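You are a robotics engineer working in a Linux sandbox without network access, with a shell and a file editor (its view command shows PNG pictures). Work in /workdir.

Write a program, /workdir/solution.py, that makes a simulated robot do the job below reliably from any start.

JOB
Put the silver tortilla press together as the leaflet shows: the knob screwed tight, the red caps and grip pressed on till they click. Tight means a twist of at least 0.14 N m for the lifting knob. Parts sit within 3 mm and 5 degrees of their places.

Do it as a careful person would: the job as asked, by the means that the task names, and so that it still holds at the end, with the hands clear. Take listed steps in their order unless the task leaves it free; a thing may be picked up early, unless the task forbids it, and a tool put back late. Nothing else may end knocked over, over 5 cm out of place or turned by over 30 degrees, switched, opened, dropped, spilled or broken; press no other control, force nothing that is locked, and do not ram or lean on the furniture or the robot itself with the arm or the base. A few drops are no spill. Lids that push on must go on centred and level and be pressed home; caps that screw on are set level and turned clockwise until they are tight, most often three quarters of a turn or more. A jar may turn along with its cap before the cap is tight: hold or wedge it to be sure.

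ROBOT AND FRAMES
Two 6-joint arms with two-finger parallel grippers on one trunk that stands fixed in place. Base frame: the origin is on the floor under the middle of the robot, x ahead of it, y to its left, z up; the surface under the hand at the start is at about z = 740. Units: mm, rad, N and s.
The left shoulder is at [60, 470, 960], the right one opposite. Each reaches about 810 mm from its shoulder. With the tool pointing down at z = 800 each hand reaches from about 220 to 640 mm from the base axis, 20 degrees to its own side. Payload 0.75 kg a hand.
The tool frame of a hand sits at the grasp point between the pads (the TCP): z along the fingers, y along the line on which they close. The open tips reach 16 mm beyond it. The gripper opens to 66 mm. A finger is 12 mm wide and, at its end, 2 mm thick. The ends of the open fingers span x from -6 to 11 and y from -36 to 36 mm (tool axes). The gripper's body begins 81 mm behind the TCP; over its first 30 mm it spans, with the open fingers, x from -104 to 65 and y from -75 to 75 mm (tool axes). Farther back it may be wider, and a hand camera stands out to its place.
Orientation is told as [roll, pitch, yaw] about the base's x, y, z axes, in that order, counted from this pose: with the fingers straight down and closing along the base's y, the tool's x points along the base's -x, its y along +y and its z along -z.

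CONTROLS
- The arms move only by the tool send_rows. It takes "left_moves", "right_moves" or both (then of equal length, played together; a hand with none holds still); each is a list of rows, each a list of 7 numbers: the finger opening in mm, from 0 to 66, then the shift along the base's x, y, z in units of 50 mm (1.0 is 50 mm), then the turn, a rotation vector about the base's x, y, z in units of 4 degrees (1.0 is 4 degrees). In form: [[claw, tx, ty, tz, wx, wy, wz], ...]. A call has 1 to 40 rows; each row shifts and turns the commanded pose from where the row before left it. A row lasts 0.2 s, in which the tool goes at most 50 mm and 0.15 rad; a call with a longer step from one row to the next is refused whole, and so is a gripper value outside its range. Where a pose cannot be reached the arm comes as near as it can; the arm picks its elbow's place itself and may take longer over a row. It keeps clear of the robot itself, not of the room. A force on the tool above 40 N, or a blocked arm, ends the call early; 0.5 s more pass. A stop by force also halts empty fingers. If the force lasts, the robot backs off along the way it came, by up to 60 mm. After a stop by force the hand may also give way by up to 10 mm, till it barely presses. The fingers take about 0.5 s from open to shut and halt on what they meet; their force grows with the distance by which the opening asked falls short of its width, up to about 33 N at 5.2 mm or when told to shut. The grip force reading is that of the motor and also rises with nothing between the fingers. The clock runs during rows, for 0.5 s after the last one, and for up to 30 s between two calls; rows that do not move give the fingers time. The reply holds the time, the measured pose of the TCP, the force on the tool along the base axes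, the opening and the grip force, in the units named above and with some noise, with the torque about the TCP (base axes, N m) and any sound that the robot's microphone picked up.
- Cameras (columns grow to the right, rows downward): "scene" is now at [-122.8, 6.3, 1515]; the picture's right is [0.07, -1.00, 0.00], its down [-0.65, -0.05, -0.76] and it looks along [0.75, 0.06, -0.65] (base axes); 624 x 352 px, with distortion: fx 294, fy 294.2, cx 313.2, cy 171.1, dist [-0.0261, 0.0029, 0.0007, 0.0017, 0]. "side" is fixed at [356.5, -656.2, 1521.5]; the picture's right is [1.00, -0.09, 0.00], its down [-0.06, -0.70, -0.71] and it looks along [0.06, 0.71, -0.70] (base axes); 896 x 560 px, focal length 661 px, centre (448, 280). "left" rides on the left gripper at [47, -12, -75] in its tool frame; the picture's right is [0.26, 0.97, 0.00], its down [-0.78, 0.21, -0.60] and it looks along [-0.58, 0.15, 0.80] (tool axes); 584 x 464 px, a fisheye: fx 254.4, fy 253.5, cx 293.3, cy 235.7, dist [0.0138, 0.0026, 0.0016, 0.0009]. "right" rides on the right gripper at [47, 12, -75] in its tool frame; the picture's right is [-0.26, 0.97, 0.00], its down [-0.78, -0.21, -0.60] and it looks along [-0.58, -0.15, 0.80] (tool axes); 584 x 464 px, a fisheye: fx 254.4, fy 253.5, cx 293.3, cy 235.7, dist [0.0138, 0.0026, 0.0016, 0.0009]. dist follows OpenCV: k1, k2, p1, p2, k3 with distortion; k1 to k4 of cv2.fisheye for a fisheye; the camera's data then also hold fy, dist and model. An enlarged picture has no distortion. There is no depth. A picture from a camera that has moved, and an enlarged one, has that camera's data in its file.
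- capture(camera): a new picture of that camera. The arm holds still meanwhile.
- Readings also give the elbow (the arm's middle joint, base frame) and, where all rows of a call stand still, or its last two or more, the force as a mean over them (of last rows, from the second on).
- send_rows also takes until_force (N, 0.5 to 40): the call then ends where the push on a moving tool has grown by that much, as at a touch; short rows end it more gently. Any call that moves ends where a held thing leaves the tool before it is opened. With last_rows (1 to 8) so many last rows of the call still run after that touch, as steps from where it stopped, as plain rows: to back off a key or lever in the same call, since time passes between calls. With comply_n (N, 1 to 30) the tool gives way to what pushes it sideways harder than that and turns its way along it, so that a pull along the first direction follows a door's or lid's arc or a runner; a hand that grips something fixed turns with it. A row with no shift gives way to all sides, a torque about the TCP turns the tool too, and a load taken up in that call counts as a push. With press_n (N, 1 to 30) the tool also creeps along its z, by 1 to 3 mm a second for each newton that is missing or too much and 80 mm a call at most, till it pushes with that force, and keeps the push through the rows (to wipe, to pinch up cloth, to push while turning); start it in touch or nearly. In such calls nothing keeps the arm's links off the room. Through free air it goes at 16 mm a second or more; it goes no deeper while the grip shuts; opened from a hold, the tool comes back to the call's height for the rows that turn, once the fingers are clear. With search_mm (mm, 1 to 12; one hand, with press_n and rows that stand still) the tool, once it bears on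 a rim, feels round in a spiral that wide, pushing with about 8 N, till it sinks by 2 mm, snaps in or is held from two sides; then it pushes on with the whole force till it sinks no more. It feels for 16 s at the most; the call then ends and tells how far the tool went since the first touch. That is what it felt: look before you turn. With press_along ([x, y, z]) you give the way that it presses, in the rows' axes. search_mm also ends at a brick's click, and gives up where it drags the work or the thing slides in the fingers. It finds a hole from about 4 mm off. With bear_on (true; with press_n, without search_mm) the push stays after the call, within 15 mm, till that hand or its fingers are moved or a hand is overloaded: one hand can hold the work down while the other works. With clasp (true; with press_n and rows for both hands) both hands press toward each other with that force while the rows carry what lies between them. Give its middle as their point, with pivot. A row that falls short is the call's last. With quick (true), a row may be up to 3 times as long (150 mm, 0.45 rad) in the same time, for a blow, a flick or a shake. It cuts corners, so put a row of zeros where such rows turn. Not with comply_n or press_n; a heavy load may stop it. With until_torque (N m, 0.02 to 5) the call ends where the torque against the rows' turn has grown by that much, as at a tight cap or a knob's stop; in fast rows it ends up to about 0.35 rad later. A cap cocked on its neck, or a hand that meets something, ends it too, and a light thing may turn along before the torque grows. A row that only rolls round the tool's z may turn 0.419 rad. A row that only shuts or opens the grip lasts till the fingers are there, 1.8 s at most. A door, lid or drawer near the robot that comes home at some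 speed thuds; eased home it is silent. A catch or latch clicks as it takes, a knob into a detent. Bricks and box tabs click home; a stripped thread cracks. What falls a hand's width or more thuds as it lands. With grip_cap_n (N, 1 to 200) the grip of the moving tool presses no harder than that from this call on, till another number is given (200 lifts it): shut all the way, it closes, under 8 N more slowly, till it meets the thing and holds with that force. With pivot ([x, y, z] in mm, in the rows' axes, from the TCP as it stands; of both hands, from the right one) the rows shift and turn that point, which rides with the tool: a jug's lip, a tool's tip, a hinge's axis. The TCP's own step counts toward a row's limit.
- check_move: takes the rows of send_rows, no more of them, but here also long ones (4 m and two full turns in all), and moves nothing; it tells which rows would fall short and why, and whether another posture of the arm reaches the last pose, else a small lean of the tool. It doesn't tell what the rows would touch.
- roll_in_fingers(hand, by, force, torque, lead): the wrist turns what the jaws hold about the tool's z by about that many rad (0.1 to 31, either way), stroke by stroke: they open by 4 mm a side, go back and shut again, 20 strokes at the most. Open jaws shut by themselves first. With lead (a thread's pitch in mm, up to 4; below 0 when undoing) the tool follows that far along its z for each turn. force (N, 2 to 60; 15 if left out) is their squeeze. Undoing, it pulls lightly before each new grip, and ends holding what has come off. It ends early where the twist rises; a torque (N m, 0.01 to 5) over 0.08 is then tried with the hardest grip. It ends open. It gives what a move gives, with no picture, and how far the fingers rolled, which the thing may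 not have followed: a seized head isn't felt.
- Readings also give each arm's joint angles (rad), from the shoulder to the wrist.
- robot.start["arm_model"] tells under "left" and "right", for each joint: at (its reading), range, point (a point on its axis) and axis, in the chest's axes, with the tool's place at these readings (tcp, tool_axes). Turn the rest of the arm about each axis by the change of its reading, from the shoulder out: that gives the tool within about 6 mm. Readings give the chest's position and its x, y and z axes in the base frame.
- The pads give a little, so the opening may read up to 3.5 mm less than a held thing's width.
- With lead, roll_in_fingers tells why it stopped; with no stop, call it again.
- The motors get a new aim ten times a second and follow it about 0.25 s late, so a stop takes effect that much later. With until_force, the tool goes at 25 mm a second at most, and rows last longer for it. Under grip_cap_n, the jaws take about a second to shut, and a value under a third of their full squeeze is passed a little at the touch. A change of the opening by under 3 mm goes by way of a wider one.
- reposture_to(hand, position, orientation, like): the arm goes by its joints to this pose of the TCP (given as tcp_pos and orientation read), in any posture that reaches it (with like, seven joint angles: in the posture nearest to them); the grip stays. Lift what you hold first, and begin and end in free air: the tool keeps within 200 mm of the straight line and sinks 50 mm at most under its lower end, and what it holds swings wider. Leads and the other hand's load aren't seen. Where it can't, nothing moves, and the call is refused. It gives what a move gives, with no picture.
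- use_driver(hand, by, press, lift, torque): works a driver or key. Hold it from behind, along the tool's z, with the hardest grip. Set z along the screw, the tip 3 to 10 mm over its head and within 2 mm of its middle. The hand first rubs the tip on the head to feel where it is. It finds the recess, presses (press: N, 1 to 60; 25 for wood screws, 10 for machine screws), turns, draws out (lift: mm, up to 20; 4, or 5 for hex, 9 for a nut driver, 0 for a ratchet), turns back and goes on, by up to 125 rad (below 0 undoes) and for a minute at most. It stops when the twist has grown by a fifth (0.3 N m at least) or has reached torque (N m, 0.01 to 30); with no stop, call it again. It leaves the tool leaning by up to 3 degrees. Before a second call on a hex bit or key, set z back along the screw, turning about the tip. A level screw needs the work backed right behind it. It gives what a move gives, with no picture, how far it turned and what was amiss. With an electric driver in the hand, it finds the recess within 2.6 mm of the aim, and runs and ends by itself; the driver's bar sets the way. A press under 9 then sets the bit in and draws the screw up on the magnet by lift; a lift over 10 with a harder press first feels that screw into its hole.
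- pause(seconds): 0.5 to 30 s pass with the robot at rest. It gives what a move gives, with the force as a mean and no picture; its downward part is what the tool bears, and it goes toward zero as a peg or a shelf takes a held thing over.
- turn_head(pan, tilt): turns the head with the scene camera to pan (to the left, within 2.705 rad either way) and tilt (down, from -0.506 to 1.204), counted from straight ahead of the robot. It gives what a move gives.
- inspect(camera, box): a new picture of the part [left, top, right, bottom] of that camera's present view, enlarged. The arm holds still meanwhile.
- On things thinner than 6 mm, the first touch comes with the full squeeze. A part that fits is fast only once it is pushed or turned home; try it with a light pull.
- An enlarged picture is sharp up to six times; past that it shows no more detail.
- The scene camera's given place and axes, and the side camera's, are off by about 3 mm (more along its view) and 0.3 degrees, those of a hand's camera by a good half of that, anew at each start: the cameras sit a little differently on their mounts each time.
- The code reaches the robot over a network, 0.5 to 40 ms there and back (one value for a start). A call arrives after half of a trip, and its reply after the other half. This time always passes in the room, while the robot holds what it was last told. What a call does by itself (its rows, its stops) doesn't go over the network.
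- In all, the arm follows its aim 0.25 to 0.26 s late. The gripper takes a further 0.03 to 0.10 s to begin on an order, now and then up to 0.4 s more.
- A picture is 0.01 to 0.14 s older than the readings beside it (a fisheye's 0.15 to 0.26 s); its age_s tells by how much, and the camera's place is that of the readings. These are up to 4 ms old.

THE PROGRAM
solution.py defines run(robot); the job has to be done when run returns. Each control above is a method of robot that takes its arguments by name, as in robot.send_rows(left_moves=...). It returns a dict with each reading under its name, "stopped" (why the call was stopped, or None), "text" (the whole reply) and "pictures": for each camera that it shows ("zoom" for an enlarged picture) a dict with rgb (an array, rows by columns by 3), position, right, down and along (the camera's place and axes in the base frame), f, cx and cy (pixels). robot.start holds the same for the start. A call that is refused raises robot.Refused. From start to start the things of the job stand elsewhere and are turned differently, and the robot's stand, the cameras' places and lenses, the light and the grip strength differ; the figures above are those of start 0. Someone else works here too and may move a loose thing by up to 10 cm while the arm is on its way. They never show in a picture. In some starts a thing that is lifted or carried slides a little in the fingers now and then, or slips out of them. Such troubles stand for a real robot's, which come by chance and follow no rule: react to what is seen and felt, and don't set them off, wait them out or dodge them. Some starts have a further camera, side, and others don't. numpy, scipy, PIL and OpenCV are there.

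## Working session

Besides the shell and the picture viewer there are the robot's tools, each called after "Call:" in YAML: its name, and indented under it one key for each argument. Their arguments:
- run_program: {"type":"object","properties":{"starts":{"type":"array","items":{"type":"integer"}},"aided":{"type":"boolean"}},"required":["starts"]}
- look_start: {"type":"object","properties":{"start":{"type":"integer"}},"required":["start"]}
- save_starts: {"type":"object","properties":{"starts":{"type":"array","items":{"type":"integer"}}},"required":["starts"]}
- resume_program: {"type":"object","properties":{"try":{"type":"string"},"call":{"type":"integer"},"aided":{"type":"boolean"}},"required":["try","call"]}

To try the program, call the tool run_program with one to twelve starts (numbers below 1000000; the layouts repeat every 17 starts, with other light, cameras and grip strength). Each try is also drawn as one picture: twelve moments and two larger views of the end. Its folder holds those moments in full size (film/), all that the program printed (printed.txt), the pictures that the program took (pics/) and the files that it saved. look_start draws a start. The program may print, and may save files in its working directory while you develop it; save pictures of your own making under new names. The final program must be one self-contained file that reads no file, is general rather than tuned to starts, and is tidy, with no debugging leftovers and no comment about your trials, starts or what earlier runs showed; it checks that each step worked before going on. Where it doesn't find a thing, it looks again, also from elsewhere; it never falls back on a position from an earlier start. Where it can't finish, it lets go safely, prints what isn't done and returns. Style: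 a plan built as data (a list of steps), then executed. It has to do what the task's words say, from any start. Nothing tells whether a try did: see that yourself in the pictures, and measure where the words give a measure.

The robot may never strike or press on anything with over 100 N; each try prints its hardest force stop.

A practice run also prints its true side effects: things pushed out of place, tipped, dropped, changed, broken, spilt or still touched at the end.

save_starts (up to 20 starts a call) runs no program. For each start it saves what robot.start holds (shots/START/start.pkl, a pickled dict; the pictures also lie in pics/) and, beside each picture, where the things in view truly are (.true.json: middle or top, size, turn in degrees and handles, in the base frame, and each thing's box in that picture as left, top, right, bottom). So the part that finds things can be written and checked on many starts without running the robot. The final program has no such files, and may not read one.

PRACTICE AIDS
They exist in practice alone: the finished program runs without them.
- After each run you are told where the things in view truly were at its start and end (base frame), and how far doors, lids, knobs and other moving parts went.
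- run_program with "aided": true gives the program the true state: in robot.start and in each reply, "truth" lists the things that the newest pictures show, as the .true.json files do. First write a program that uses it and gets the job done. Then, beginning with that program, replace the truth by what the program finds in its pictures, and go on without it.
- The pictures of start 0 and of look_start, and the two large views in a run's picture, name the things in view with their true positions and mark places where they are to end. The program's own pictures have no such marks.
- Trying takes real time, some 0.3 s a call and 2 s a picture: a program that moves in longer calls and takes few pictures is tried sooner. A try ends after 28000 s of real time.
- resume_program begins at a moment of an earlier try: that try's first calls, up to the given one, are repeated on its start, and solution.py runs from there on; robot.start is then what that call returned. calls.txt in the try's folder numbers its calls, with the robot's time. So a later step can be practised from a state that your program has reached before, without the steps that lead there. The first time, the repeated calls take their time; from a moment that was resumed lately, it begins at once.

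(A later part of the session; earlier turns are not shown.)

```bash
cd /workdir; cat src/k_find.py src/k_plan.py
```

```text
def find_board(view):
    """The pose of the blue board in a picture of the whole bench, or None."""
    c = view.level(0)
    blue = (c[..., 2] - c[..., 0] > 22) & (c[..., 2] > c[..., 1])
    count, labels, stats, _ = cv2.connectedComponentsWithStats(blue.astype(np.uint8))
    if count < 2:
        return None
    uv = np.argwhere(labels == 1 + stats[1:, 4].argmax())[:, ::-1]
    middle, size, angle = cv2.minAreaRect(view.on_level(uv, BOARD_TOP)[:, :2].astype(np.float32))
    if abs(min(size) - 335) < 30 and abs(max(size) - 785) < 40:
        yaw = np.radians(angle + 90 * (size[0] > size[1]))
        board = Frame(pose(rot(Z * wrap(2 * yaw) / 2), (*middle, 0)), (10, 10, 0, 0, 0, 0.03), solid=BOARD)
        fit([(view, Frame(view.T))], [board], reach=8.0, finest=2.5)
        return board.T


def riding(body, riders):
    """Copies of the parts that ride on a part, placed on a trial frame of it."""
    return [Frame(T, parent=body, solid=solid) for T, solid in riders]


def peaks(view, kind, stands, places, blockers, riders, level, count, spacing):
    """The poses, out of the stands at the places, whose edges fit the picture best; each with its score."""
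    camera = Frame(view.T)
    places = places[view.inside(view.project(places), 3)]
    cells = np.unique((places[:, :2] - places[:, :2].min(0, initial=1e4)) // 260, axis=0, return_inverse=True)[1].ravel()
    scores = np.zeros((len(stands), len(places)))
    for cell in set(cells):
        some = places[cells == cell]
        middle = some.mean(0)
        for row, T in zip(scores, stands):
            body = Frame(shifted(T, middle), solid=kind.solid)
            row[cells == cell] = sweep_scores(view, camera, body, blockers + riding(body, riders), some - middle, level,
                                              100 if spacing else 160)
    found = []
    while len(found) < count and scores.max(initial=0) > 0.03:
        i, j = np.unravel_index(scores.argmax(), scores.shape)
        found.append((scores[i, j], shifted(stands[i], places[j])))
        if spacing:
            scores[:, np.linalg.norm(places - places[j], axis=1) < spacing] = 0
        else:
            scores[[k for k, T in enumerate(stands) if norm(T[:3, :3] - stands[i][:3, :3]) < 0.5]] = 0
    return found


def toned(view, camera, body, blockers):
    """The share of a red or dark part that shows its tone in the picture."""
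    solid, T = body.solid, body.world
    if solid.tone == 'any':
        return 1.0
    core = solid.centre * Z + (solid.edges[:, :3] - solid.centre * Z) * np.resize((0.3, 0.55, 0.8), len(solid.edges))[:, None]
    p = apply(T, core)
    for other in blockers:
        back = inv(other.world)
        p = p[~other.solid.hides(apply(back, p), apply(back, camera.world[:3, 3]))]
    if len(p) < 10:
        return 0.0
    image, to_camera = view.level(0, solid.tone), inv(camera.world)
    values = view.sample(image, view.pixels(apply(to_camera, p))[None])
    if solid.tone == 'red':
        return float((values > 40).mean())
    around = view.sample(image, view.pixels(apply(to_camera @ T, 3.2 * core - 2.2 * solid.centre * Z))[None])
    return float((values > np.percentile(around, 25) + 40).mean())


def mouth_up(view, camera, cap):
    """Whether the cap's end that faces the camera is its open one; None if no end shows well."""
    M = inv(camera.world) @ cap.world
    eye = apply(inv(M), np.zeros(3))
    height = 0.0 if eye[2] < 9 else cap.solid.high[2]
    if abs(unit(eye - height * Z)[2]) < 0.33:
        return None
    disc = grid(X, Y, 8, 1.0)
    r = np.linalg.norm(disc, axis=1)
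    red = view.sample(view.level(0)[..., 0], view.pixels(apply(M, disc + height * Z))[None])[0]
    return bool(np.percentile(red[r < 5.5], 12) < 0.87 * np.median(red[(r > 6) & (r < 8.5)]))


def turned_over(part):
    """The pose of a round part with its ends swapped."""
    return part.T @ pose(rot(X * np.pi), part.solid.high[2] * Z)


def examine(view, room, part, guess, hidden_by=()):
    """The part's best resting pose near a guess, as a frame with its score."""
    kind, camera, middle = part.kind, Frame(view.T), apply(guess, part.solid.centre)
    others = [p for p in room.parts if p.found and p is not part and not p.rides_on(part)]
    blockers, riders = others + [room.sockets, room.board, *hidden_by], room.riders(part)
    scale = view.f[0] / norm(middle - view.T[:3, 3])
    level = int(np.clip(np.log2(np.clip(kind.solid.radius / 30, 1.1, 2.6) * scale) + 0.5, 0, 2))
    places = middle + grid(X, Y, 14 + 0.15 * kind.solid.radius, 1.3 * 2 ** level / scale)
    stands = kind.stands(np.clip(400 / kind.solid.radius, 4, 20))
    starts = []
    for z in sorted(set(room.on_floor(places)[:, 2])):
        level_places = places * (1, 1, 0) + z * Z
        fits = np.sign(z - TABLE - 6) * room.inward(level_places) > (-4 if z > TABLE or kind is BASE else 4)
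        starts += peaks(view, kind, stands, level_places[fits], blockers, riders, level, 3, 0)
    starts += peaks(view, kind, [shifted(guess, -middle)], places, blockers, riders, level, 1, 0)
    found = [Frame(guess, solid=kind.solid)]
    for _, T in starts:
        T = room.standing(T) if kind is BASE else T
        centre = Frame(pose(None, apply(T, kind.solid.centre)), (5, 5, 0.7, 0.02, 0.02, 0.15))
        body = Frame(inv(centre.T) @ T, parent=centre, solid=kind.solid)
        fit([(view, camera)], [body], blockers + riding(body, riders), 2 * 2 ** level / scale, 0.5 / scale)
        body.T, body.parent = body.world, None
        p = part.points(body.T)
        buried = [other.solid.depth(apply(inv(other.world), p)) > -1 for other in others]
        buried.append((room.inward(p) > 3.5) & (p[:, 2] < BOARD_TOP - 5))
        body.score *= toned(view, camera, body, blockers) ** 2 * (np.any(buried, 0).mean() < 0.08)
        found.append(body)
    in_holder = found[-1].score > 0.55 and room.in_holder(kind, found[-1].T)
    best = found[-1] if in_holder else max(found, key=lambda b: b.score * b.count ** 0.4)
    best.score += 0.15 * in_holder
    if kind is CAP and mouth_up(view, camera, best) == (apply(inv(best.T), view.T[:3, 3])[2] >= 9):
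        best.T = turned_over(best)
    return best


def candidates(views, room, part):
    """Where in wide pictures the part may be, likeliest first."""
    kind, found = part.kind, []
    stands = kind.stands({LEVER: 6, PIN: 15, BASE: 12, UPPER: 12}.get(kind, 30), (0,) if kind in (CAP, KNOB) else None)
    for view in views:
        scale = view.f[0] / max(view.T[2, 3] - TABLE, 100) / 1.25
        level = int(np.clip(np.log2(2.5 * scale) + 0.5, 0, 2))
        places = room.places(1.3 * 2 ** level / scale)
        places = places[view.inside(view.project(places), 3)]
        for back, solid in room.obstacles(part):
            p = apply(back, places + 15 * Z)
            places = places[(solid.depth(p) < -2.5) & ~solid.hides(p, apply(back, view.T[:3, 3]), -2.0)]
        found += peaks(view, kind, stands, places, [], room.riders(part), level, 4, 24 + 0.3 * kind.solid.radius)
    found = [T for _, T in sorted(found, key=lambda x: -x[0])]
    return [T for i, T in enumerate(found) if all(norm(apply(T - S, kind.solid.centre)) > 12 for S in found[:i])][:8]


class Head:
    """The head's camera, which finds the board and the parts on the bench."""

    def __init__(self, robot, room):
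        self.robot, self.room, self.wide, self.tiles = robot, room, None, []

    def view(self, picture):
        view = View(picture)
        view.T = shifted(view.T, self.room.drift)
        return view

    def overlook(self, pan):
        """Takes a picture of the whole bench; tells whether the board is in it."""
        self.robot.turn_head(pan=pan, tilt=0.93)
        self.wide, self.tiles = self.view(self.robot.capture(camera='scene')['pictures']['scene']), []
        board = find_board(self.wide)
        if board is not None:
            self.room.lay_out(board)
        return board is not None

    def closeup(self, point, size):
        wide = self.wide
        whole = vec(wide.width, wide.height)
        half = whole / wide.height * np.clip(0.5 * size * wide.f[0] / apply(inv(wide.T), point)[2], 30, 120)
        middle = np.clip(wide.project(point), half, whole - half)
        box = np.r_[middle - half, middle + half].astype(int).tolist()
        return self.view(self.robot.inspect(camera='scene', box=box)['pictures']['zoom'])

    def guesses(self, part):
        """Where the part was last seen, the board's holders for it, then the likeliest places on the whole bench."""
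        yield [part.world] if part.found else []
        yield self.room.holders(part.kind)
        if not self.tiles:
            middle = self.room.board.T[:3, 3] + TABLE * Z
            self.tiles = [self.closeup(middle + (x, y, 0), 340) for x in (-220, 60) for y in (-370, 0, 370)]
        for T in candidates(self.tiles, self.room, part):
            yield [T]

    def locate(self, part):
        best = Frame(part.world)
        for group in self.guesses(part):
            for T in group:
                view = self.closeup(apply(T, part.solid.centre), 2.6 * part.solid.radius)
                best = max(best, examine(view, self.room, part, T), key=lambda b: b.score)
            if best.score > part.kind.score:
                break
        part.found = best.score > 0.7 * part.kind.score
        part.seen_close &= norm(apply(best.T, part.solid.centre) - part.middle) < 12
        if part.found and not part.seen_close:
            part.attach(None, best.T)
HEAVY, LIFT_REACH, LAY_REACH = 3.0, 508.0, 545.0


class Hold:
    """A hand's grasp of a part at some pose: the part's turn under it, its cost and the room that the arm takes up."""

    def __init__(self, hand, grasp, turn, opening, cost, spheres):
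        self.hand, self.grasp, self.turn, self.opening = hand, grasp, turn, opening
        self.T, self.cost, self.spheres = turn @ grasp.T, cost, spheres
        self.drag = self.helper = None


def cheapest(options):
    return min(options, key=lambda option: option.cost, default=None)


def strain(hand, poses, postures):
    """How awkward the poses are for the arm and for its camera."""
    q, stretch = np.array(postures), max(hand.chain.stretch(T) for T in poses)
    return ((max(0, stretch - 555) / 30) ** 2 + 6 * max(0, 0.55 - q[:, 4].min()) + 3 * max(0, np.abs(q[:, [3, 5]]).max() - 2.5)
            + 0.1 * abs(q[0, 3]) + 0.03 * abs(q[0, 5]) + 2 * max(0, poses[0][2, :3] @ hand.mount[:3, 2] + 0.35))


def best_hold(hand, grasp, kind, T, way, obstacles, play=22.0, roll=0.15, reach=LIFT_REACH, spare=1.0):
    """The best turn of a grasp on a part at T, for the hand to come in and to move on by the way; or None."""
    options, best, opening = [], None, min(66.0, grasp.width + play)
    tools = T @ kind.turns @ grasp.T
    for i in np.flatnonzero((tools[:, 2, 2] < -0.2) & (np.abs(tools[:, 2, 1]) < roll)):
        poses = [tools[i], back(tools[i], 50), shifted(tools[i], way)]
        burden = hand.chain.leverage(tools[i]) * (kind.weight > HEAVY)
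        if burden < reach and hand.chain.stretch(tools[i]) < 615:
            postures = [hand.posture(A, spare) for A in poses]
            if all(q is not None for q in postures) and np.ptp(postures, axis=0).max() < 1.2:
                options.append((strain(hand, poses, postures) + grasp.cost + max(0, burden - 490) / 8, i, postures))
    for cost, i, postures in sorted(options, key=lambda option: option[0]):
        if best is not None and cost + 0.35 > best.cost:
            break
        spheres = [hand.spheres(postures[0], opening)]
        gap = gap_to(spheres[0], obstacles, 6.0)
        if gap > 0.5:
            spheres += [hand.spheres(q, opening) for q in postures[1:]]
            gap = gap_to(np.vstack(spheres[1:]), obstacles, gap)
        if gap > 0.5:
            spheres = np.vstack(spheres)
            cost += 2 / (gap + 1) + (14 - gap_to(spheres[spheres[:, 3] > 14], obstacles, 14.0)) / 7
            if best is None or cost < best.cost:
                best = Hold(hand, grasp, kind.turns[i], opening, cost, spheres)
    return best


def all_holds(hands, grasps, kind, T, way, obstacles, **options):
    """The possible holds by their (hand, grasp)."""
    found = {(hand, grasp): best_hold(hand, grasp, kind, T, way, obstacles, **options) for hand in hands for grasp in grasps}
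    return {key: hold for key, hold in found.items() if hold is not None}


def unrolled(kind, T):
    """The same pose of a lying round part, rolled about its axis so that its y axis is level."""
    if not kind.round or abs(T[2, 2]) > 0.9:
        return T
    return pose(tool_frame(T[:3, 2], np.cross(Z, T[:3, 2])), T[:3, 3])


def lift_of(part):
    """How far a part is raised when it is picked up: a standing pin has to clear its socket."""
    return Z * (70 if part.kind is PIN and part.world[2, 2] > 0.9 else 45)


def drags(hand, part, obstacles):
    """Poses to which a part can be slid, straight and towards the hand's side, shortest first; each with its test."""
    T, beside = part.world, [o for o in obstacles if o[1] is not part.solid]
    toward = unit((hand.chain.shoulder - T[:3, 3]) * (1, 1, 0))
    moves = [(far + 0.4 * abs(swerve) + abs(yaw), far, swerve, yaw) for far in range(30, 320, 20)
             for swerve in both_ways(0, 17, 35, 52, 70) for yaw in both_ways(0, 25, 50)]

    def test(end, steps):
        return cache(lambda: all(gap_to(as_spheres(part.points(between(T, end, s)) + 9 * Z, 7 * min(1, 2 * s)), beside, 1.0) > 0
                                 for s in np.linspace(1, 0, steps, endpoint=False)))

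    ends = [(cost / 150, shifted(pose(rot(Z * np.radians(yaw)) @ T[:3, :3], T[:3, 3]), far * turn(swerve)[:3, :3] @ toward), far)
            for cost, far, swerve, yaw in sorted(moves)]
    return [(cost, end, test(end, far // 20 + 2)) for cost, end, far in ends]


def picks_of(hands, part, obstacles):
    """The holds by which a part can be lifted; a heavy one that lies far out is first dragged nearer."""
    kind, T, way = part.kind, unrolled(part.kind, part.world), lift_of(part)
    part.attach(part.parent, T if part.parent is None else part.T)
    found = all_holds(hands, kind.grasps, kind, T, way, obstacles, reach=np.inf)
    if kind.weight < HEAVY:
        return found or all_holds(hands, kind.grasps, kind, T, way, obstacles, play=11.0, spare=0.4)
    beside = [o for o in obstacles if o[1] is not part.solid]
    options = {hand: drags(hand, part, obstacles) for hand in {hand for hand, _ in found}}
    for (hand, grasp), hold in list(found.items()):
        if hand.chain.leverage(T @ hold.T) > LIFT_REACH:
            hold.cost -= (hand.chain.leverage(T @ hold.T) - 490) / 8
            for cost, end, free in options[hand]:
                if hand.chain.leverage(end @ hold.T) < LIFT_REACH - 15 and free() \
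                        and all(best_hold(hand, grasp, kind, between(T, end, s), way, beside, reach=np.inf) for s in (1, 0.5)):
                    hold.cost, hold.drag = hold.cost + 1 + cost, end
                    break
            else:
                del found[hand, grasp]
    return found


def slides_of(hands, part, obstacles):
    """Holds that cannot lift a part but slide it to where it can be grasped well."""
    kind, T, room, found = part.kind, part.world, hands[0].room, {}
    beside = [o for o in obstacles if o[1] is not part.solid]
    for hand in hands:
        holds = all_holds([hand], kind.hauls, kind, T, 0 * Z, obstacles, roll=0.3, reach=np.inf, spare=0.5)
        for cost, end, free in drags(hand, part, obstacles) if holds else []:
            if room.inward(end[:3, 3]) > 30 and min(hand.chain.stretch(end @ g.T) for g in kind.grasps) < 555 and free() \
                    and all_holds([hand], kind.grasps, kind, end, lift_of(part), beside + [(inv(end), kind.solid)], reach=np.inf):
                for key, hold in holds.items():
                    if hold.drag is None and best_hold(*key, kind, end, 0 * Z, beside, roll=0.3, reach=np.inf):
                        hold.cost, hold.drag, found[key] = hold.cost + cost, end, hold
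                if found:
                    break
    return found


def outside(zone, kind, T, margin=8.0):
    """Whether a part at T leaves the zone free; hands reach over low parts, but not over a standing grip."""
    points = apply(T, kind.points)
    return apart(zone, points[::3]) > margin + 85 * (points[:, 2].max() > 810)


def rests(room, part, hands, zone, count):
    """Free resting poses for a part outside a zone, at so many places that lie well for all of the hands."""
    kind, obstacles, found, taken = part.kind, room.obstacles(part), [], []
    places = room.places(20.0)
    cost = sum((np.linalg.norm((places - h.chain.shoulder)[:, :2], axis=1) - 400) ** 2 for h in hands) \
        + 30 * np.linalg.norm(places - part.middle, axis=1)
    ring = as_spheres(np.zeros((1, 3)), 17 if kind.solid.radius > 60 else 30)
    for place in places[np.argsort(cost)]:
        if all(norm(place - other) > 55 for other in taken) and apart(zone, [place]) > 15 \
                and gap_to(ring + (*(place + Z * (ring[0, 3] + 1)), 0), obstacles, 1.0) > 0:
            for stand in kind.stands(30, [tilt for tilt in kind.tilts if tilt < 180]):
                T = unrolled(kind, shifted(stand, place))
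                points = part.points(T) * (1, 1, 0) + Z * (place[2] + ring[0, 3] + 1)
                if (place[2] == TABLE or room.inward(points).min() > 14) and outside(zone, kind, T, 24) \
                        and gap_to(as_spheres(points, ring[0, 3]), obstacles, 1.0) > 0:
                    found.append(T)
                    taken = [p for p in taken if p is not place] + [place]
            if len(taken) == count:
                break
    return found


def next_hop(room, part, picks, goals, zone):
    """The pick, the resting pose and the hold there that bring a part nearest to being picked by one of the goal holds.

    Its last rest lies outside the zone. Without goals, any rest outside the zone will do."""
    kind, obstacles = part.kind, room.obstacles(part, *(h.tool for hand, _ in picks for h in (hand, hand.other)))
    first = cheapest(picks.values()).hand
    both = (first, first.other)
    places = [T for hands in (both[:1], both[1:], both) for T in rests(room, part, hands, zone, 4 * len(hands))]
    last = len(places)

    @cache
    def hold(i, key):
        return best_hold(*key, kind, places[i], 45 * Z, obstacles + [(inv(places[i]), kind.solid)])

    def toll(i):
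        """Lying round parts may roll."""
        return 4 * (kind.round and abs(places[i][2, 2]) < 0.9) + norm(places[i][:3, 3] - part.middle) / 600

    value = {key: goal.cost for key, goal in goals.items()}
    for level in range(3):
        onward = {i: [hold(i, key).cost + value[key] for key in value if hold(i, key)] if goals else [0]
                  for i in range(len(places) if level else last)}
        onward = {i: min(costs) + toll(i) for i, costs in onward.items() if costs}
        ways = [(picks[key].cost + hold(i, key).cost + cost, i, key) for i, cost in onward.items() for key in picks if hold(i, key)]
        if ways:
            _, i, key = min(ways, key=lambda way: way[0])
            return picks[key], places[i], hold(i, key)
        for key in [(hand, grasp) for hand in both for grasp in kind.grasps if (hand, grasp) not in value]:
            costs = [hold(i, key).cost + cost + 3 for i, cost in onward.items() if hold(i, key)]
            value.update({key: min(costs)} if costs else {})
        places += rests(room, part, both, [], 5) if zone and level == 0 else []


class Seat:
    """Where a part belongs, as a pose on the part of another seat, with z pointing the way out.

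    play: how far the seated part can shift and turn about its tip. mouth: how far out it first meets the other part.
    hover: from how far out it comes in. slants: those of the grasps that can put it there. backed: the other hand
    has to hold the part that it goes on. spot and view: what the other hand's camera watches, and from where."""

    def __init__(self, kind, on, T, play, hover, mouth, slants=None, tip=(0, 0, 0), backed=False, spot=None, view=Z):
        self.kind, self.on, self.T, self.play, self.tip = kind, on, T, play, np.array(tip, float)
        self.hover, self.mouth, self.backed, self.view = hover, mouth, backed, view
        self.grasps = [g for g in kind.grasps if not g.cost and (slants is None or g.slant in slants)]
        self.on_base = T if on is None else on.on_base @ T
        self.spot = apply(self.on_base, self.tip + mouth * Z) if spot is None else np.array(spot, float)


def pin_seat(y, z):
    return Seat(PIN, BASE_SEAT, pose(rot(Y * -np.pi / 2), (35.8, y, z)), (1.5, 1.5, 3, 0.03, 0.03, 0), 80, 60, (-40, -48),
                view=vec(0.2, np.sign(y) * 0.3, 1))


def cap_seat(pin):
    return Seat(CAP, pin, pose(rot(X * np.pi), 11.3 * Z), (0.5, 0.5, 3, 0.01, 0.01, 0), 36, 11.5, SLANTS[:7], backed=True)


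BASE_SEAT = Seat(BASE, None, np.eye(4), None, 0, 0)
LOWER_SEAT = Seat(LOWER, BASE_SEAT, pose(None, DISC_Z * Z), (1.5, 1.5, 1, 0.01, 0.01, 0.05), 55, 5, spot=(0, 0, 30))
UPPER_SEAT = Seat(UPPER, BASE_SEAT, pose(None, (0, -0.4, 31.6)), (1, 2, 1, 0.01, 0.01, 0.03), 58, 24, tip=(0, 110.4, 11.7),
                  view=vec(0, 0.6, 1))
HINGE_PIN = pin_seat(FORK, HINGE_Z)
HINGE_CAP = cap_seat(HINGE_PIN)
KNOB_SEAT = Seat(KNOB, UPPER_SEAT, pose(None, STUD), (0.5, 0.5, 4, 0.01, 0.01, 0), 34, 11.9, (0,))
LEVER_SEAT = Seat(LEVER, BASE_SEAT, pose(rot(X * -0.01), (0, -FORK, PIVOT_Z)), (1, 2, 1, 0.015, 0.03, 0.03), 55, 24,
                  view=vec(0, -0.4, 1))
PIVOT_PIN = pin_seat(-FORK, PIVOT_Z)
PIVOT_CAP = cap_seat(PIVOT_PIN)
GRIP_SEAT = Seat(GRIP, LEVER_SEAT, pose(rot(X * -np.pi / 2), 164.5 * Y), (0.5, 0.5, 3, 0.01, 0.01, 0), 55, 35.5, backed=True)
SEATS = [BASE_SEAT, LOWER_SEAT, UPPER_SEAT, HINGE_PIN, HINGE_CAP, KNOB_SEAT, LEVER_SEAT, PIVOT_PIN, PIVOT_CAP, GRIP_SEAT]


def seat_holds(hands, seat, base, obstacles, spare=1.0):
    """The holds that put a part into its seat when the base stands at that pose, the press built up to there."""
    obstacles = obstacles + [(inv(base @ s.on_base), s.kind.solid) for s in SEATS[:SEATS.index(seat) + 1]]
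    T, options = base @ seat.on_base, dict(play=15.0, roll=0.9, reach=LAY_REACH + 15 * (1 - spare), spare=spare)
    found = all_holds(hands, seat.grasps, seat.kind, T, seat.hover * T[:3, 2], obstacles, **options)
    if seat.backed and found:
        kind = seat.on.kind
        helpers = all_holds({hand.other for hand, _ in found}, kind.grasps[:11], kind, base @ seat.on.on_base, 0 * Z, obstacles, **options)
        for key, hold in list(found.items()):
            hold.helper = next((h for h in sorted(helpers.values(), key=lambda h: h.cost)
                                if h.hand is not hold.hand and gap_between(h.spheres, hold.spheres) > 22), None)
            if hold.helper is None:
                del found[key]
            else:
                hold.cost += hold.helper.cost
    return found


def lookout(hand, point, toward, busy, nearest=85):
    """A free pose from which the hand's camera sees a point, from about that side and past the busy spheres; or None."""
    obstacles, options, best = hand.room.obstacles(hand.tool, hand.other.tool), [], (np.inf, None)
    for side in (rot(Z * a) @ X for a in np.arange(18) * np.pi / 9):
        for R in (tool_frame(lean(tilt, side), np.cross(Z, side)) @ rot(Z * k * np.pi / 2) for tilt in (15, 35, 55) for k in range(4)):
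            for distance in nearest + vec(0, 45, 90):
                T = pose(R, point - distance * R[:, 2])
                eye = apply(T, hand.mount[:3, 3])
                options.append((3 * (1 - unit(eye - point) @ unit(toward)) + distance / 200, T, eye))
    for cost, T, eye in sorted(options, key=lambda option: option[0]):
        q = hand.posture(T, 1.0) if cost < best[0] else None
        sight = np.c_[np.linspace(eye, point + 40 * unit(eye - point), 10), np.linspace(0, 10, 10)]
        if q is not None and gap_between(sight, busy) > 0:
            spheres, cost = hand.spheres(q, 66), cost + 0.3 * strain(hand, [T], [q])
            if cost < best[0] and gap_between(spheres, busy) > 40 and gap_to(spheres, obstacles) > 25:
                best = cost, T
    return best[1]
```

```bash
cd /workdir; cat src/k_haul.py src/k_job.py
```

```text
CORNERS = np.array([(x, y, 0.0) for x in (-24, 24) for y in (-123, 123)])
WORKSPACE = np.array([(x, y, 0.0) for x in (-150, 150) for y in (-135, 150)])
MOST_WRING = 760.0


def station_cost(hands, T, obstacles, lifters, spare=1.0):
    """How awkward it is to build the press with the base at T. lifters: the hands that can fetch the upper plate."""
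    cost = 0.0
    for seat in (HINGE_PIN, PIVOT_PIN, KNOB_SEAT, UPPER_SEAT, HINGE_CAP, PIVOT_CAP, GRIP_SEAT, LOWER_SEAT, LEVER_SEAT):
        holds = seat_holds(lifters if seat is UPPER_SEAT else hands, seat, T, obstacles, spare)
        if not holds:
            return np.inf
        cost += cheapest(holds.values()).cost
    return cost


def stations(hands, base, obstacles, beside, lifters, count=6):
    """Some good poses for the base at the front of the bench, each with its cost; beside: what stays till it is there."""
    room, options, found = hands[0].room, [], []
    for yaw in (90, -90):
        for x in range(335, 460, 15):
            for y in range(-75, 116, 19):
                T = room.standing(shifted(turn(yaw), (x, y, 0)))
                if np.abs(room.inward(apply(T, FEET)) + 8).min() > 13 \
                        and gap_to(as_spheres(base.points(T) + 16 * Z, 14), obstacles + beside, 1.0) > 0:
                    burden = min(h.chain.leverage(T @ UPPER_SEAT.T @ g.T) for h in lifters for g in UPPER.grasps[:14])
                    effort = 60 * norm(rotvec(T[:3, :3] @ base.T[:3, :3].T)) + abs(y - base.T[1, 3]) / 5
                    options.append((effort + max(burden, 490) + abs(y) / 3 + x / 4, T))
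    for _, T in sorted(options, key=lambda option: option[0]):
        cost = station_cost(hands, T, obstacles, lifters)
        if cost < np.inf:
            found.append((cost, T))
        if len(found) == count:
            break
    return sorted(found, key=lambda option: option[0])


def plan_view(T):
    """A pose as seen from above: its place and its x axis, as complex numbers."""
    return T[0, 3] + 1j * T[1, 3], np.exp(1j * np.arctan2(T[1, 0], T[0, 0]))


class Hauls:
    """Ways to draw the base between poses by one of its forks, which goes straight, flat or with that end raised."""

    def __init__(self, hands, a, b, end, raised):
        self.end, self.raised, self.room = end, raised, hands[0].room
        share, fork = np.linspace(0, 1, 17)[:, None], 1j * end * FORK
        swing, move = np.angle(b[1] / a[1]), b[0] - a[0] + fork * (b[1] - a[1])
        self.axis = a[1] * np.exp(1j * share * swing)
        hitch = a[0] + fork * a[1] + share * move
        self.middle = hitch - fork * self.axis
        pole, spread, friction = (166, 56, 6.0) if raised else (110, 79, 9.0)
        slip = move / (1j * end * self.axis) - 1j * pole * swing
        share = friction / (np.hypot(np.abs(slip), spread * swing) + 1e-6)
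        self.force, self.wring = share * slip * 1j * end * self.axis, share * (spread ** 2 * swing - pole * slip.imag)
        wring = np.abs(self.wring).max(0)
        out = np.min([np.abs(hitch - complex(*h.chain.shoulder[:2])).max(0) for h in hands], 0)
        self.cost = 2 + 3 * raised + (np.abs(move) + 60 * np.abs(swing)) / 150 + (wring / 500) ** 4 + np.maximum(out - 560, 0) / 30
        for part in [p for p in self.room.parts if p.kind is not BASE]:
            d = (complex(*part.middle[:2]) - self.middle) / self.axis
            in_the_way = np.hypot(d.real, np.maximum(np.abs(d.imag) - 40, 0)).min(0) < 100 + min(part.solid.radius, 80)
            self.cost += in_the_way * (1.5 + max(0, part.middle[0] - 600) / 15)
        self.cost[(wring > MOST_WRING) | (hitch.real.min(0) < 215) | (out > (600 if raised else 700)) | self.catch()] = np.inf

    def inward(self, points):
        p = self.middle[..., None] + self.axis[..., None] * (points[:, 0] + 1j * points[:, 1])
        return self.room.inward(np.stack([p.real, p.imag, 0 * p.real], -1))

    def catch(self):
        """Whether a foot, or a fork whose feet are both off the board, would run against the board's edge."""
        feet = self.inward(FEET)
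        low = np.tile(np.maximum(feet[..., :2], feet[..., 2:]) < 0, 2)
        down = (FEET[:, 1] * self.end < 0) | (not self.raised)

        def meets(inward, off):
            least = np.minimum.accumulate(inward)
            return (down & (least < off) & (inward - least > 6) & (inward > -10)).any((0, 2))

        return meets(feet + 9, 8) | meets(np.where(low, self.inward(CORNERS), 30), 0)


class Haul:
    """One of those ways, with the hold for it if there is one."""

    def __init__(self, hauls, i, hands, base, obstacles):
        self.room, self.end, self.raised, self.cost = hauls.room, hauls.end, hauls.raised, hauls.cost[i]
        self.force, self.wring, self.hold = hauls.force[:, i], hauls.wring[:, i], None
        self.poses = [pose(rot(Z * np.angle(a)), (p.real, p.imag, 0)) for p, a in zip(hauls.middle[:, i], hauls.axis[:, i])]
        start, *poses = [self.room.standing(self.poses[0])] + [self.stance(T) for T in self.poses[2::2]]
        if any(gap_to(as_spheres(base.points(T) + 28 * Z, 10), obstacles, 1.0) < 0 for T in poses):
            return
        grasps = [g for g in BASE.hauls if g.T[1, 3] * self.end > 0]
        options = dict(roll=0.2, reach=LIFT_REACH + 20 if self.raised else np.inf)
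        holds = all_holds(hands, grasps, BASE, poses[-1], 0 * Z, obstacles + [(inv(poses[-1]), base.solid)], **options)
        for hold in sorted(holds.values(), key=lambda h: h.cost - abs(h.grasp.slant) / 60):
            hand, first = hold.hand, best_hold(hold.hand, hold.grasp, BASE, start, 0 * Z, obstacles, **options)
            if first and hand.straight([T @ hold.T for T in poses], 40.0, hand.posture(start @ hold.T)) \
                    and all(best_hold(hand, hold.grasp, BASE, T, 0 * Z, obstacles, **options) for T in poses[1:-1:2]):
                self.hold, self.spheres = first, np.vstack([first.spheres, hold.spheres])
                return

    def stance(self, T):
        """The base's pose on the way."""
        if not self.raised:
            return self.room.standing(T)
        heel = self.room.on_floor(apply(T, FEET[FEET[:, 1] * self.end < 0]), 7.0).mean(0)
        tilt = self.end * np.arcsin((BOARD_TOP + 5 - heel[2]) / 112)
        return pose(T[:3, :3] @ rot(X * tilt), heel) @ pose(None, 56 * self.end * Y)


def plan_hauls(hands, base, station, obstacles):
    """One haul that ends at the station, or two with a stop in between; none if no such way is found."""
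    a, b = plan_view(base.T), plan_view(station)
    places = (a[0] + b[0]) / 2 + grid(X, Y, 200, 20.0)[:, :2] @ (1, 1j)
    turns = np.sqrt(a[1] / b[1]) * b[1] * np.exp(1j * np.radians(np.arange(-60, 61, 10)))
    stops = np.r_[b[0], np.repeat(places, len(turns))], np.r_[b[1], np.tile(turns, len(places))]
    modes = [(end, raised) for end in (1, -1) for raised in (False, True)]
    legs = [[Hauls(hands, *ends, *mode) for mode in modes] for ends in ((a, stops), (stops, b))]
    first, second = (np.array([hauls.cost for hauls in leg]) for leg in legs)
    second[:, 0] = 0
    second[:, np.abs(legs[0][0].inward(FEET)[-1] + 8).min(1) < 10] += 4
    cost = first[:, None] + second
    for _ in range(60):
        j, k, i = np.unravel_index(cost.argmin(), cost.shape)
        if cost[j, k, i] == np.inf:
            break
        alike = (np.abs(stops[0] - stops[0][i]) < 35) & (np.abs(stops[1] - stops[1][i]) < 0.25)
        hauls = [Haul(legs[0][j], i, hands, base, obstacles)]
        if hauls[0].hold is None:
            cost[j, :, alike] = np.inf
            continue
        hauls += [Haul(legs[1][k], i, hands, base, obstacles)] if i else []
        if hauls[-1].hold is not None:
            return hauls
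        cost[:, k, alike] = np.inf
    return []
def take(hand, part, hold):
    """Goes to a part, looking twice on the way, and pinches it."""
    hand.claw, before = hold.opening, back(part.world @ hold.T, 50)
    higher = shifted(before, 40 * Z * (1.2 + before[2, 2]))
    hand.go(higher if part.parent is None and hand.posture(higher, 0.5) is not None else before)
    look([hand], [part], LOST)
    hand.way_out = -45 * hand.now[:3, 2]
    hand.slide(back(part.world @ hold.T, 22), within=1.5)
    look([hand], [part])
    hand.slide(part.world @ hold.T, step=10.0, within=1.0)
    hand.pinch(hold.grasp)


def own(hand, part, hold):
    """From now on the pinched part goes with the hand."""
    part.attach(hand.tool, inv(hold.grasp.T))
    hand.held, part.seat = part, None


def draw(hand, poses, force):
    """Slides the held part through poses of its own, leading with the force that this takes."""
    tools = [T @ inv(hand.held.T) for T in poses]
    hand.exert = hand.exert * Z + force * unit((tools[-1] - hand.now)[:3, 3] * (1, 1, 0))
    hand.slide(*tools, step=12.0, touching=True)


def release(hand, T):
    """Leaves the held part loose, where it rests at about T."""
    part = hand.held
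    part.attach(None, T)
    hand.let_go()
    look([hand], [part], LOST)


def pick(hand, part, hold):
    lift = lift_of(part)
    hand.other.go_home()
    take(hand, part, hold)
    own(hand, part, hold)
    if hold.drag is not None:
        draw(hand, [hold.drag @ hold.turn], 0.4 * part.kind.weight)
    hand.exert, hand.way_out = part.kind.weight * Z, None
    hand.slide(shifted(hand.now, lift), step=10.0, within=4.0)
    look([hand], [part])


def put(hand, T):
    """Sets the held part down at T."""
    def tool(height):
        return shifted(T, height * Z) @ inv(hand.held.T)

    hand.go(tool(45))
    look([hand], [hand.held])
    hand.slide(tool(10), step=12.0, within=2.0)
    hand.slide(tool(-8), step=4.0, touching=True)
    release(hand, T)


class Job:
    """The hands, the parts, and the moving of parts about the bench."""

    def __init__(self, robot):
        self.robot, self.room = robot, Room()
        self.hands = [Hand(robot, side, robot.start, self.room) for side in ('left', 'right')]
        self.hands[0].other, self.hands[1].other = self.hands[::-1]
        self.head = Head(robot, self.room)
        self.room.parts = [Part(kind) for kind in (BASE, UPPER, LOWER, LEVER, PIN, PIN, GRIP, KNOB, CAP, CAP)]
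        self.base, self.upper = self.room.parts[:2]
        self.base.seat, self.station = BASE_SEAT, None

    def seated(self, seat):
        return next((part for part in self.room.parts if part.seat is seat), None)

    def loose(self):
        return [part for part in self.room.parts if part.seat is None and part.parent is None]

    def obstacles(self, *without):
        return self.room.obstacles(*without, *(hand.tool for hand in self.hands))

    def fixtures(self):
        """The obstacles that cannot be moved aside."""
        return self.obstacles(self.base, *(p for p in self.loose() if not self.room.in_holder(p.kind, p.T)))

    def zone(self):
        """The patch of the bench that is kept free for building."""
        return [shadow(apply(self.base.T if self.station is None else self.station, WORKSPACE))]

    def go_home(self):
        for hand in sorted(self.hands, key=lambda h: -h.now[2, 3]):
            hand.go_home()

    def survey(self):
        """Finds the base and all loose parts; what the head misses from three bearings, the hands look for."""
        self.go_home()
        missing, seen = [self.base] + self.loose(), False
        for pan in (0.15, -0.2, 0.5):
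            if missing and self.head.overlook(pan):
                seen = True
                for part in missing:
                    self.head.locate(part)
                missing = [part for part in missing if not part.found]
        if not seen:
            raise Trouble('the parts board is not in sight')
        for hand, x, y in [(h, x, -h.chain.sign * y) for h in self.hands for y in (80, 330) for x in (330, 520)]:
            if missing:
                missing = self.search(hand, vec(x, y, TABLE), missing)
        self.go_home()
        if missing:
            raise Trouble(f'the {missing[0].name} is nowhere to be seen')

    def search(self, hand, spot, parts):
        """Looks for parts with a hand's camera from high above a spot; gives those that it does not see."""
        T = lookout(hand, spot, Z, hand.other.spheres(hand.other.home), 200)
        if T is None:
            return parts
        hand.other.go_home()
        hand.go(T, 20.0)
        hand.read(self.robot.pause(seconds=0.5))
        view = true_view(hand.shot())
        for part in parts:
            for T in candidates([view], self.room, part)[:4]:
                best = examine(view, self.room, part, T, hand.shapes())
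                if best.score > 0.8 * part.kind.score and not part.found:
                    part.T, part.found = best.T, True
        return [part for part in parts if not part.found]

    def glance(self, part):
        """Has the nearer hand look at a part from above; tells whether it could."""
        hand = min(self.hands, key=lambda h: norm(h.chain.shoulder - part.middle))
        hand.other.go_home()
        T = lookout(hand, part.middle, Z, hand.other.body(), 50 + 0.7 * part.solid.radius)
        if T is not None:
            hand.go(T, 10.0)
            look([hand], [part], LOST)
        return T is not None

    def goals(self, seat):
        """The holds that can put a part into its seat."""
        base = self.base.T if self.station is None else self.station
        for spare in (1.0, 0.4):
            found = seat_holds(self.hands, seat, base, self.fixtures(), spare)
            if found:
                break
        return found

    def small(self, but):
        return [p for p in self.loose() if p.kind.round and p not in but and not self.room.in_holder(p.kind, p.T)]

    def picks(self, part, zone, busy=()):
        """The holds that lift a part, once the small parts in its way are moved aside and it is slid within reach."""
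        for attempt in range(5):
            found = picks_of(self.hands, part, self.obstacles())
            if found:
                return found
            small = self.small([part, *busy])
            bare = self.obstacles(*small)
            hold = cheapest((picks_of(self.hands, part, bare) or slides_of(self.hands, part, self.obstacles())
                             or slides_of(self.hands, part, bare)).values())
            if hold is None:
                if attempt > 1 or not self.glance(part):
                    break
                continue
            low = hold.spheres[hold.spheres[:, 2] - hold.spheres[:, 3] < 780, :3]
            lane = [shadow(low, part.points(), part.points(hold.drag))]
            blockers = [p for p in small if apart(lane, p.points()) < 12]
            if blockers:
                self.park(blockers[0], zone + lane, [part, *busy])
            elif hold.grasp in part.kind.hauls:
                hold.hand.other.go_home()
                take(hold.hand, part, hold)
                own(hold.hand, part, hold)
                draw(hold.hand, [hold.drag], 0.4 * part.kind.weight)
                release(hold.hand, pose(part.world[:3, :3], (*part.world[:2, 3], hold.drag[2, 3])))
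        raise Trouble(f'no hand can pick up the {part.name}')

    def hop(self, part, picks, goals, zone):
        plan = next_hop(self.room, part, picks, goals, zone)
        if plan is None:
            return False
        hold, T, there = plan
        pick(hold.hand, part, hold)
        put(hold.hand, T @ there.turn)
        return True

    def next_seat(self, kind):
        return next(seat for seat in SEATS if seat.kind is kind and self.seated(seat) is None)

    def park(self, part, zone, busy=(), ready=False):
        """Moves a part out of a zone, if possible to where it can be picked up for its seat without more ado.

        ready: it has to lie so, even if it is out of the zone already."""
        goals = None
        for _ in range(5):
            clear = self.room.in_holder(part.kind, part.T) or outside(zone, part.kind, part.T)
            if clear and not ready:
                return
            goals = goals or self.goals(self.next_seat(part.kind))
            picks = self.picks(part, zone, busy)
            if clear and (not goals or any(key in goals and picks[key].drag is None for key in picks)):
                return
            if not self.hop(part, picks, goals, zone):
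                if clear:
                    return
                if not self.hop(part, picks, {}, zone):
                    break
        raise Trouble(f'there is no place to set the {part.name} aside')

    def clear(self, zone, but=None):
        """Moves all parts out of a zone, but for those that stand in their holders."""
        for part in sorted(self.loose(), key=lambda p: (p.kind.weight, p.middle[0])):
            if part is not but:
                self.park(part, zone)

    def fetch(self, seat):
        """Picks up a part for a seat, by way of other hands and grasps if need be; gives the hold for the seat."""
        self.clear(self.zone())
        goals = self.goals(seat)
        if not goals:
            raise Trouble(f'no hand can put the {seat.kind.name} in its place')
        shoulder = cheapest(goals.values()).hand.chain.shoulder
        part = min((p for p in self.loose() if p.kind is seat.kind),
                   key=lambda p: norm(p.middle - shoulder) + 300 * (p.kind is CAP) * (1 - p.T[2, 2]))
        for _ in range(5):
            picks = self.picks(part, self.zone())
            key = min((k for k in picks if k in goals), key=lambda k: picks[k].cost + goals[k].cost, default=None)
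            if key is not None:
                pick(key[0], part, picks[key])
                return goals[key]
            if not self.hop(part, picks, goals, []):
                break
        raise Trouble(f'the {part.name} cannot be grasped the way that its place needs')

    def put_away(self, hand):
        """Sets a held part down on a free spot, or else where it is."""
        part, key = hand.held, (hand, hand.grasp)
        obstacles = self.obstacles()
        for zone in (self.zone(), []):
            for T in rests(self.room, part, [hand], zone, 6):
                hold = best_hold(*key, part.kind, T, 45 * Z, obstacles, reach=LAY_REACH)
                if hold is not None:
                    return put(hand, T @ hold.turn)
        raise Trouble(f'there is no place to put the {part.name} down')

    def free_hand(self, hand):
        """Gets a hand out of whatever it was doing."""
        part = hand.held
        if part is not None and (part is self.base or not hand.feels() or part.seat is not None):
            part.attach(None if part.seat in (None, BASE_SEAT) else self.seated(part.seat.on))
            part.seen_close, hand.held = False, None
        if hand.held is None and hand.grasp is not None:
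            hand.let_go()
        elif hand.way_out is not None:
            way_out, hand.way_out = hand.way_out, None
            hand.slide(shifted(hand.now, way_out), step=6.0, touching=True)

    def recover(self):
        """After trouble, leaves the hands empty and clear."""
        for hand in sorted(self.hands, key=lambda h: h.held is not None):
            hand.exert, hand.wring = hand.exert * Z, 0.0
            with suppress(Trouble):
                self.free_hand(hand)
        for hand in sorted(self.hands, key=lambda h: h.held is not None):
            for _ in range(3):
                with suppress(Trouble):
                    if hand.held is not None:
                        self.free_hand(hand)
                    if hand.held is not None:
                        self.put_away(hand)
                    hand.go_home()
```

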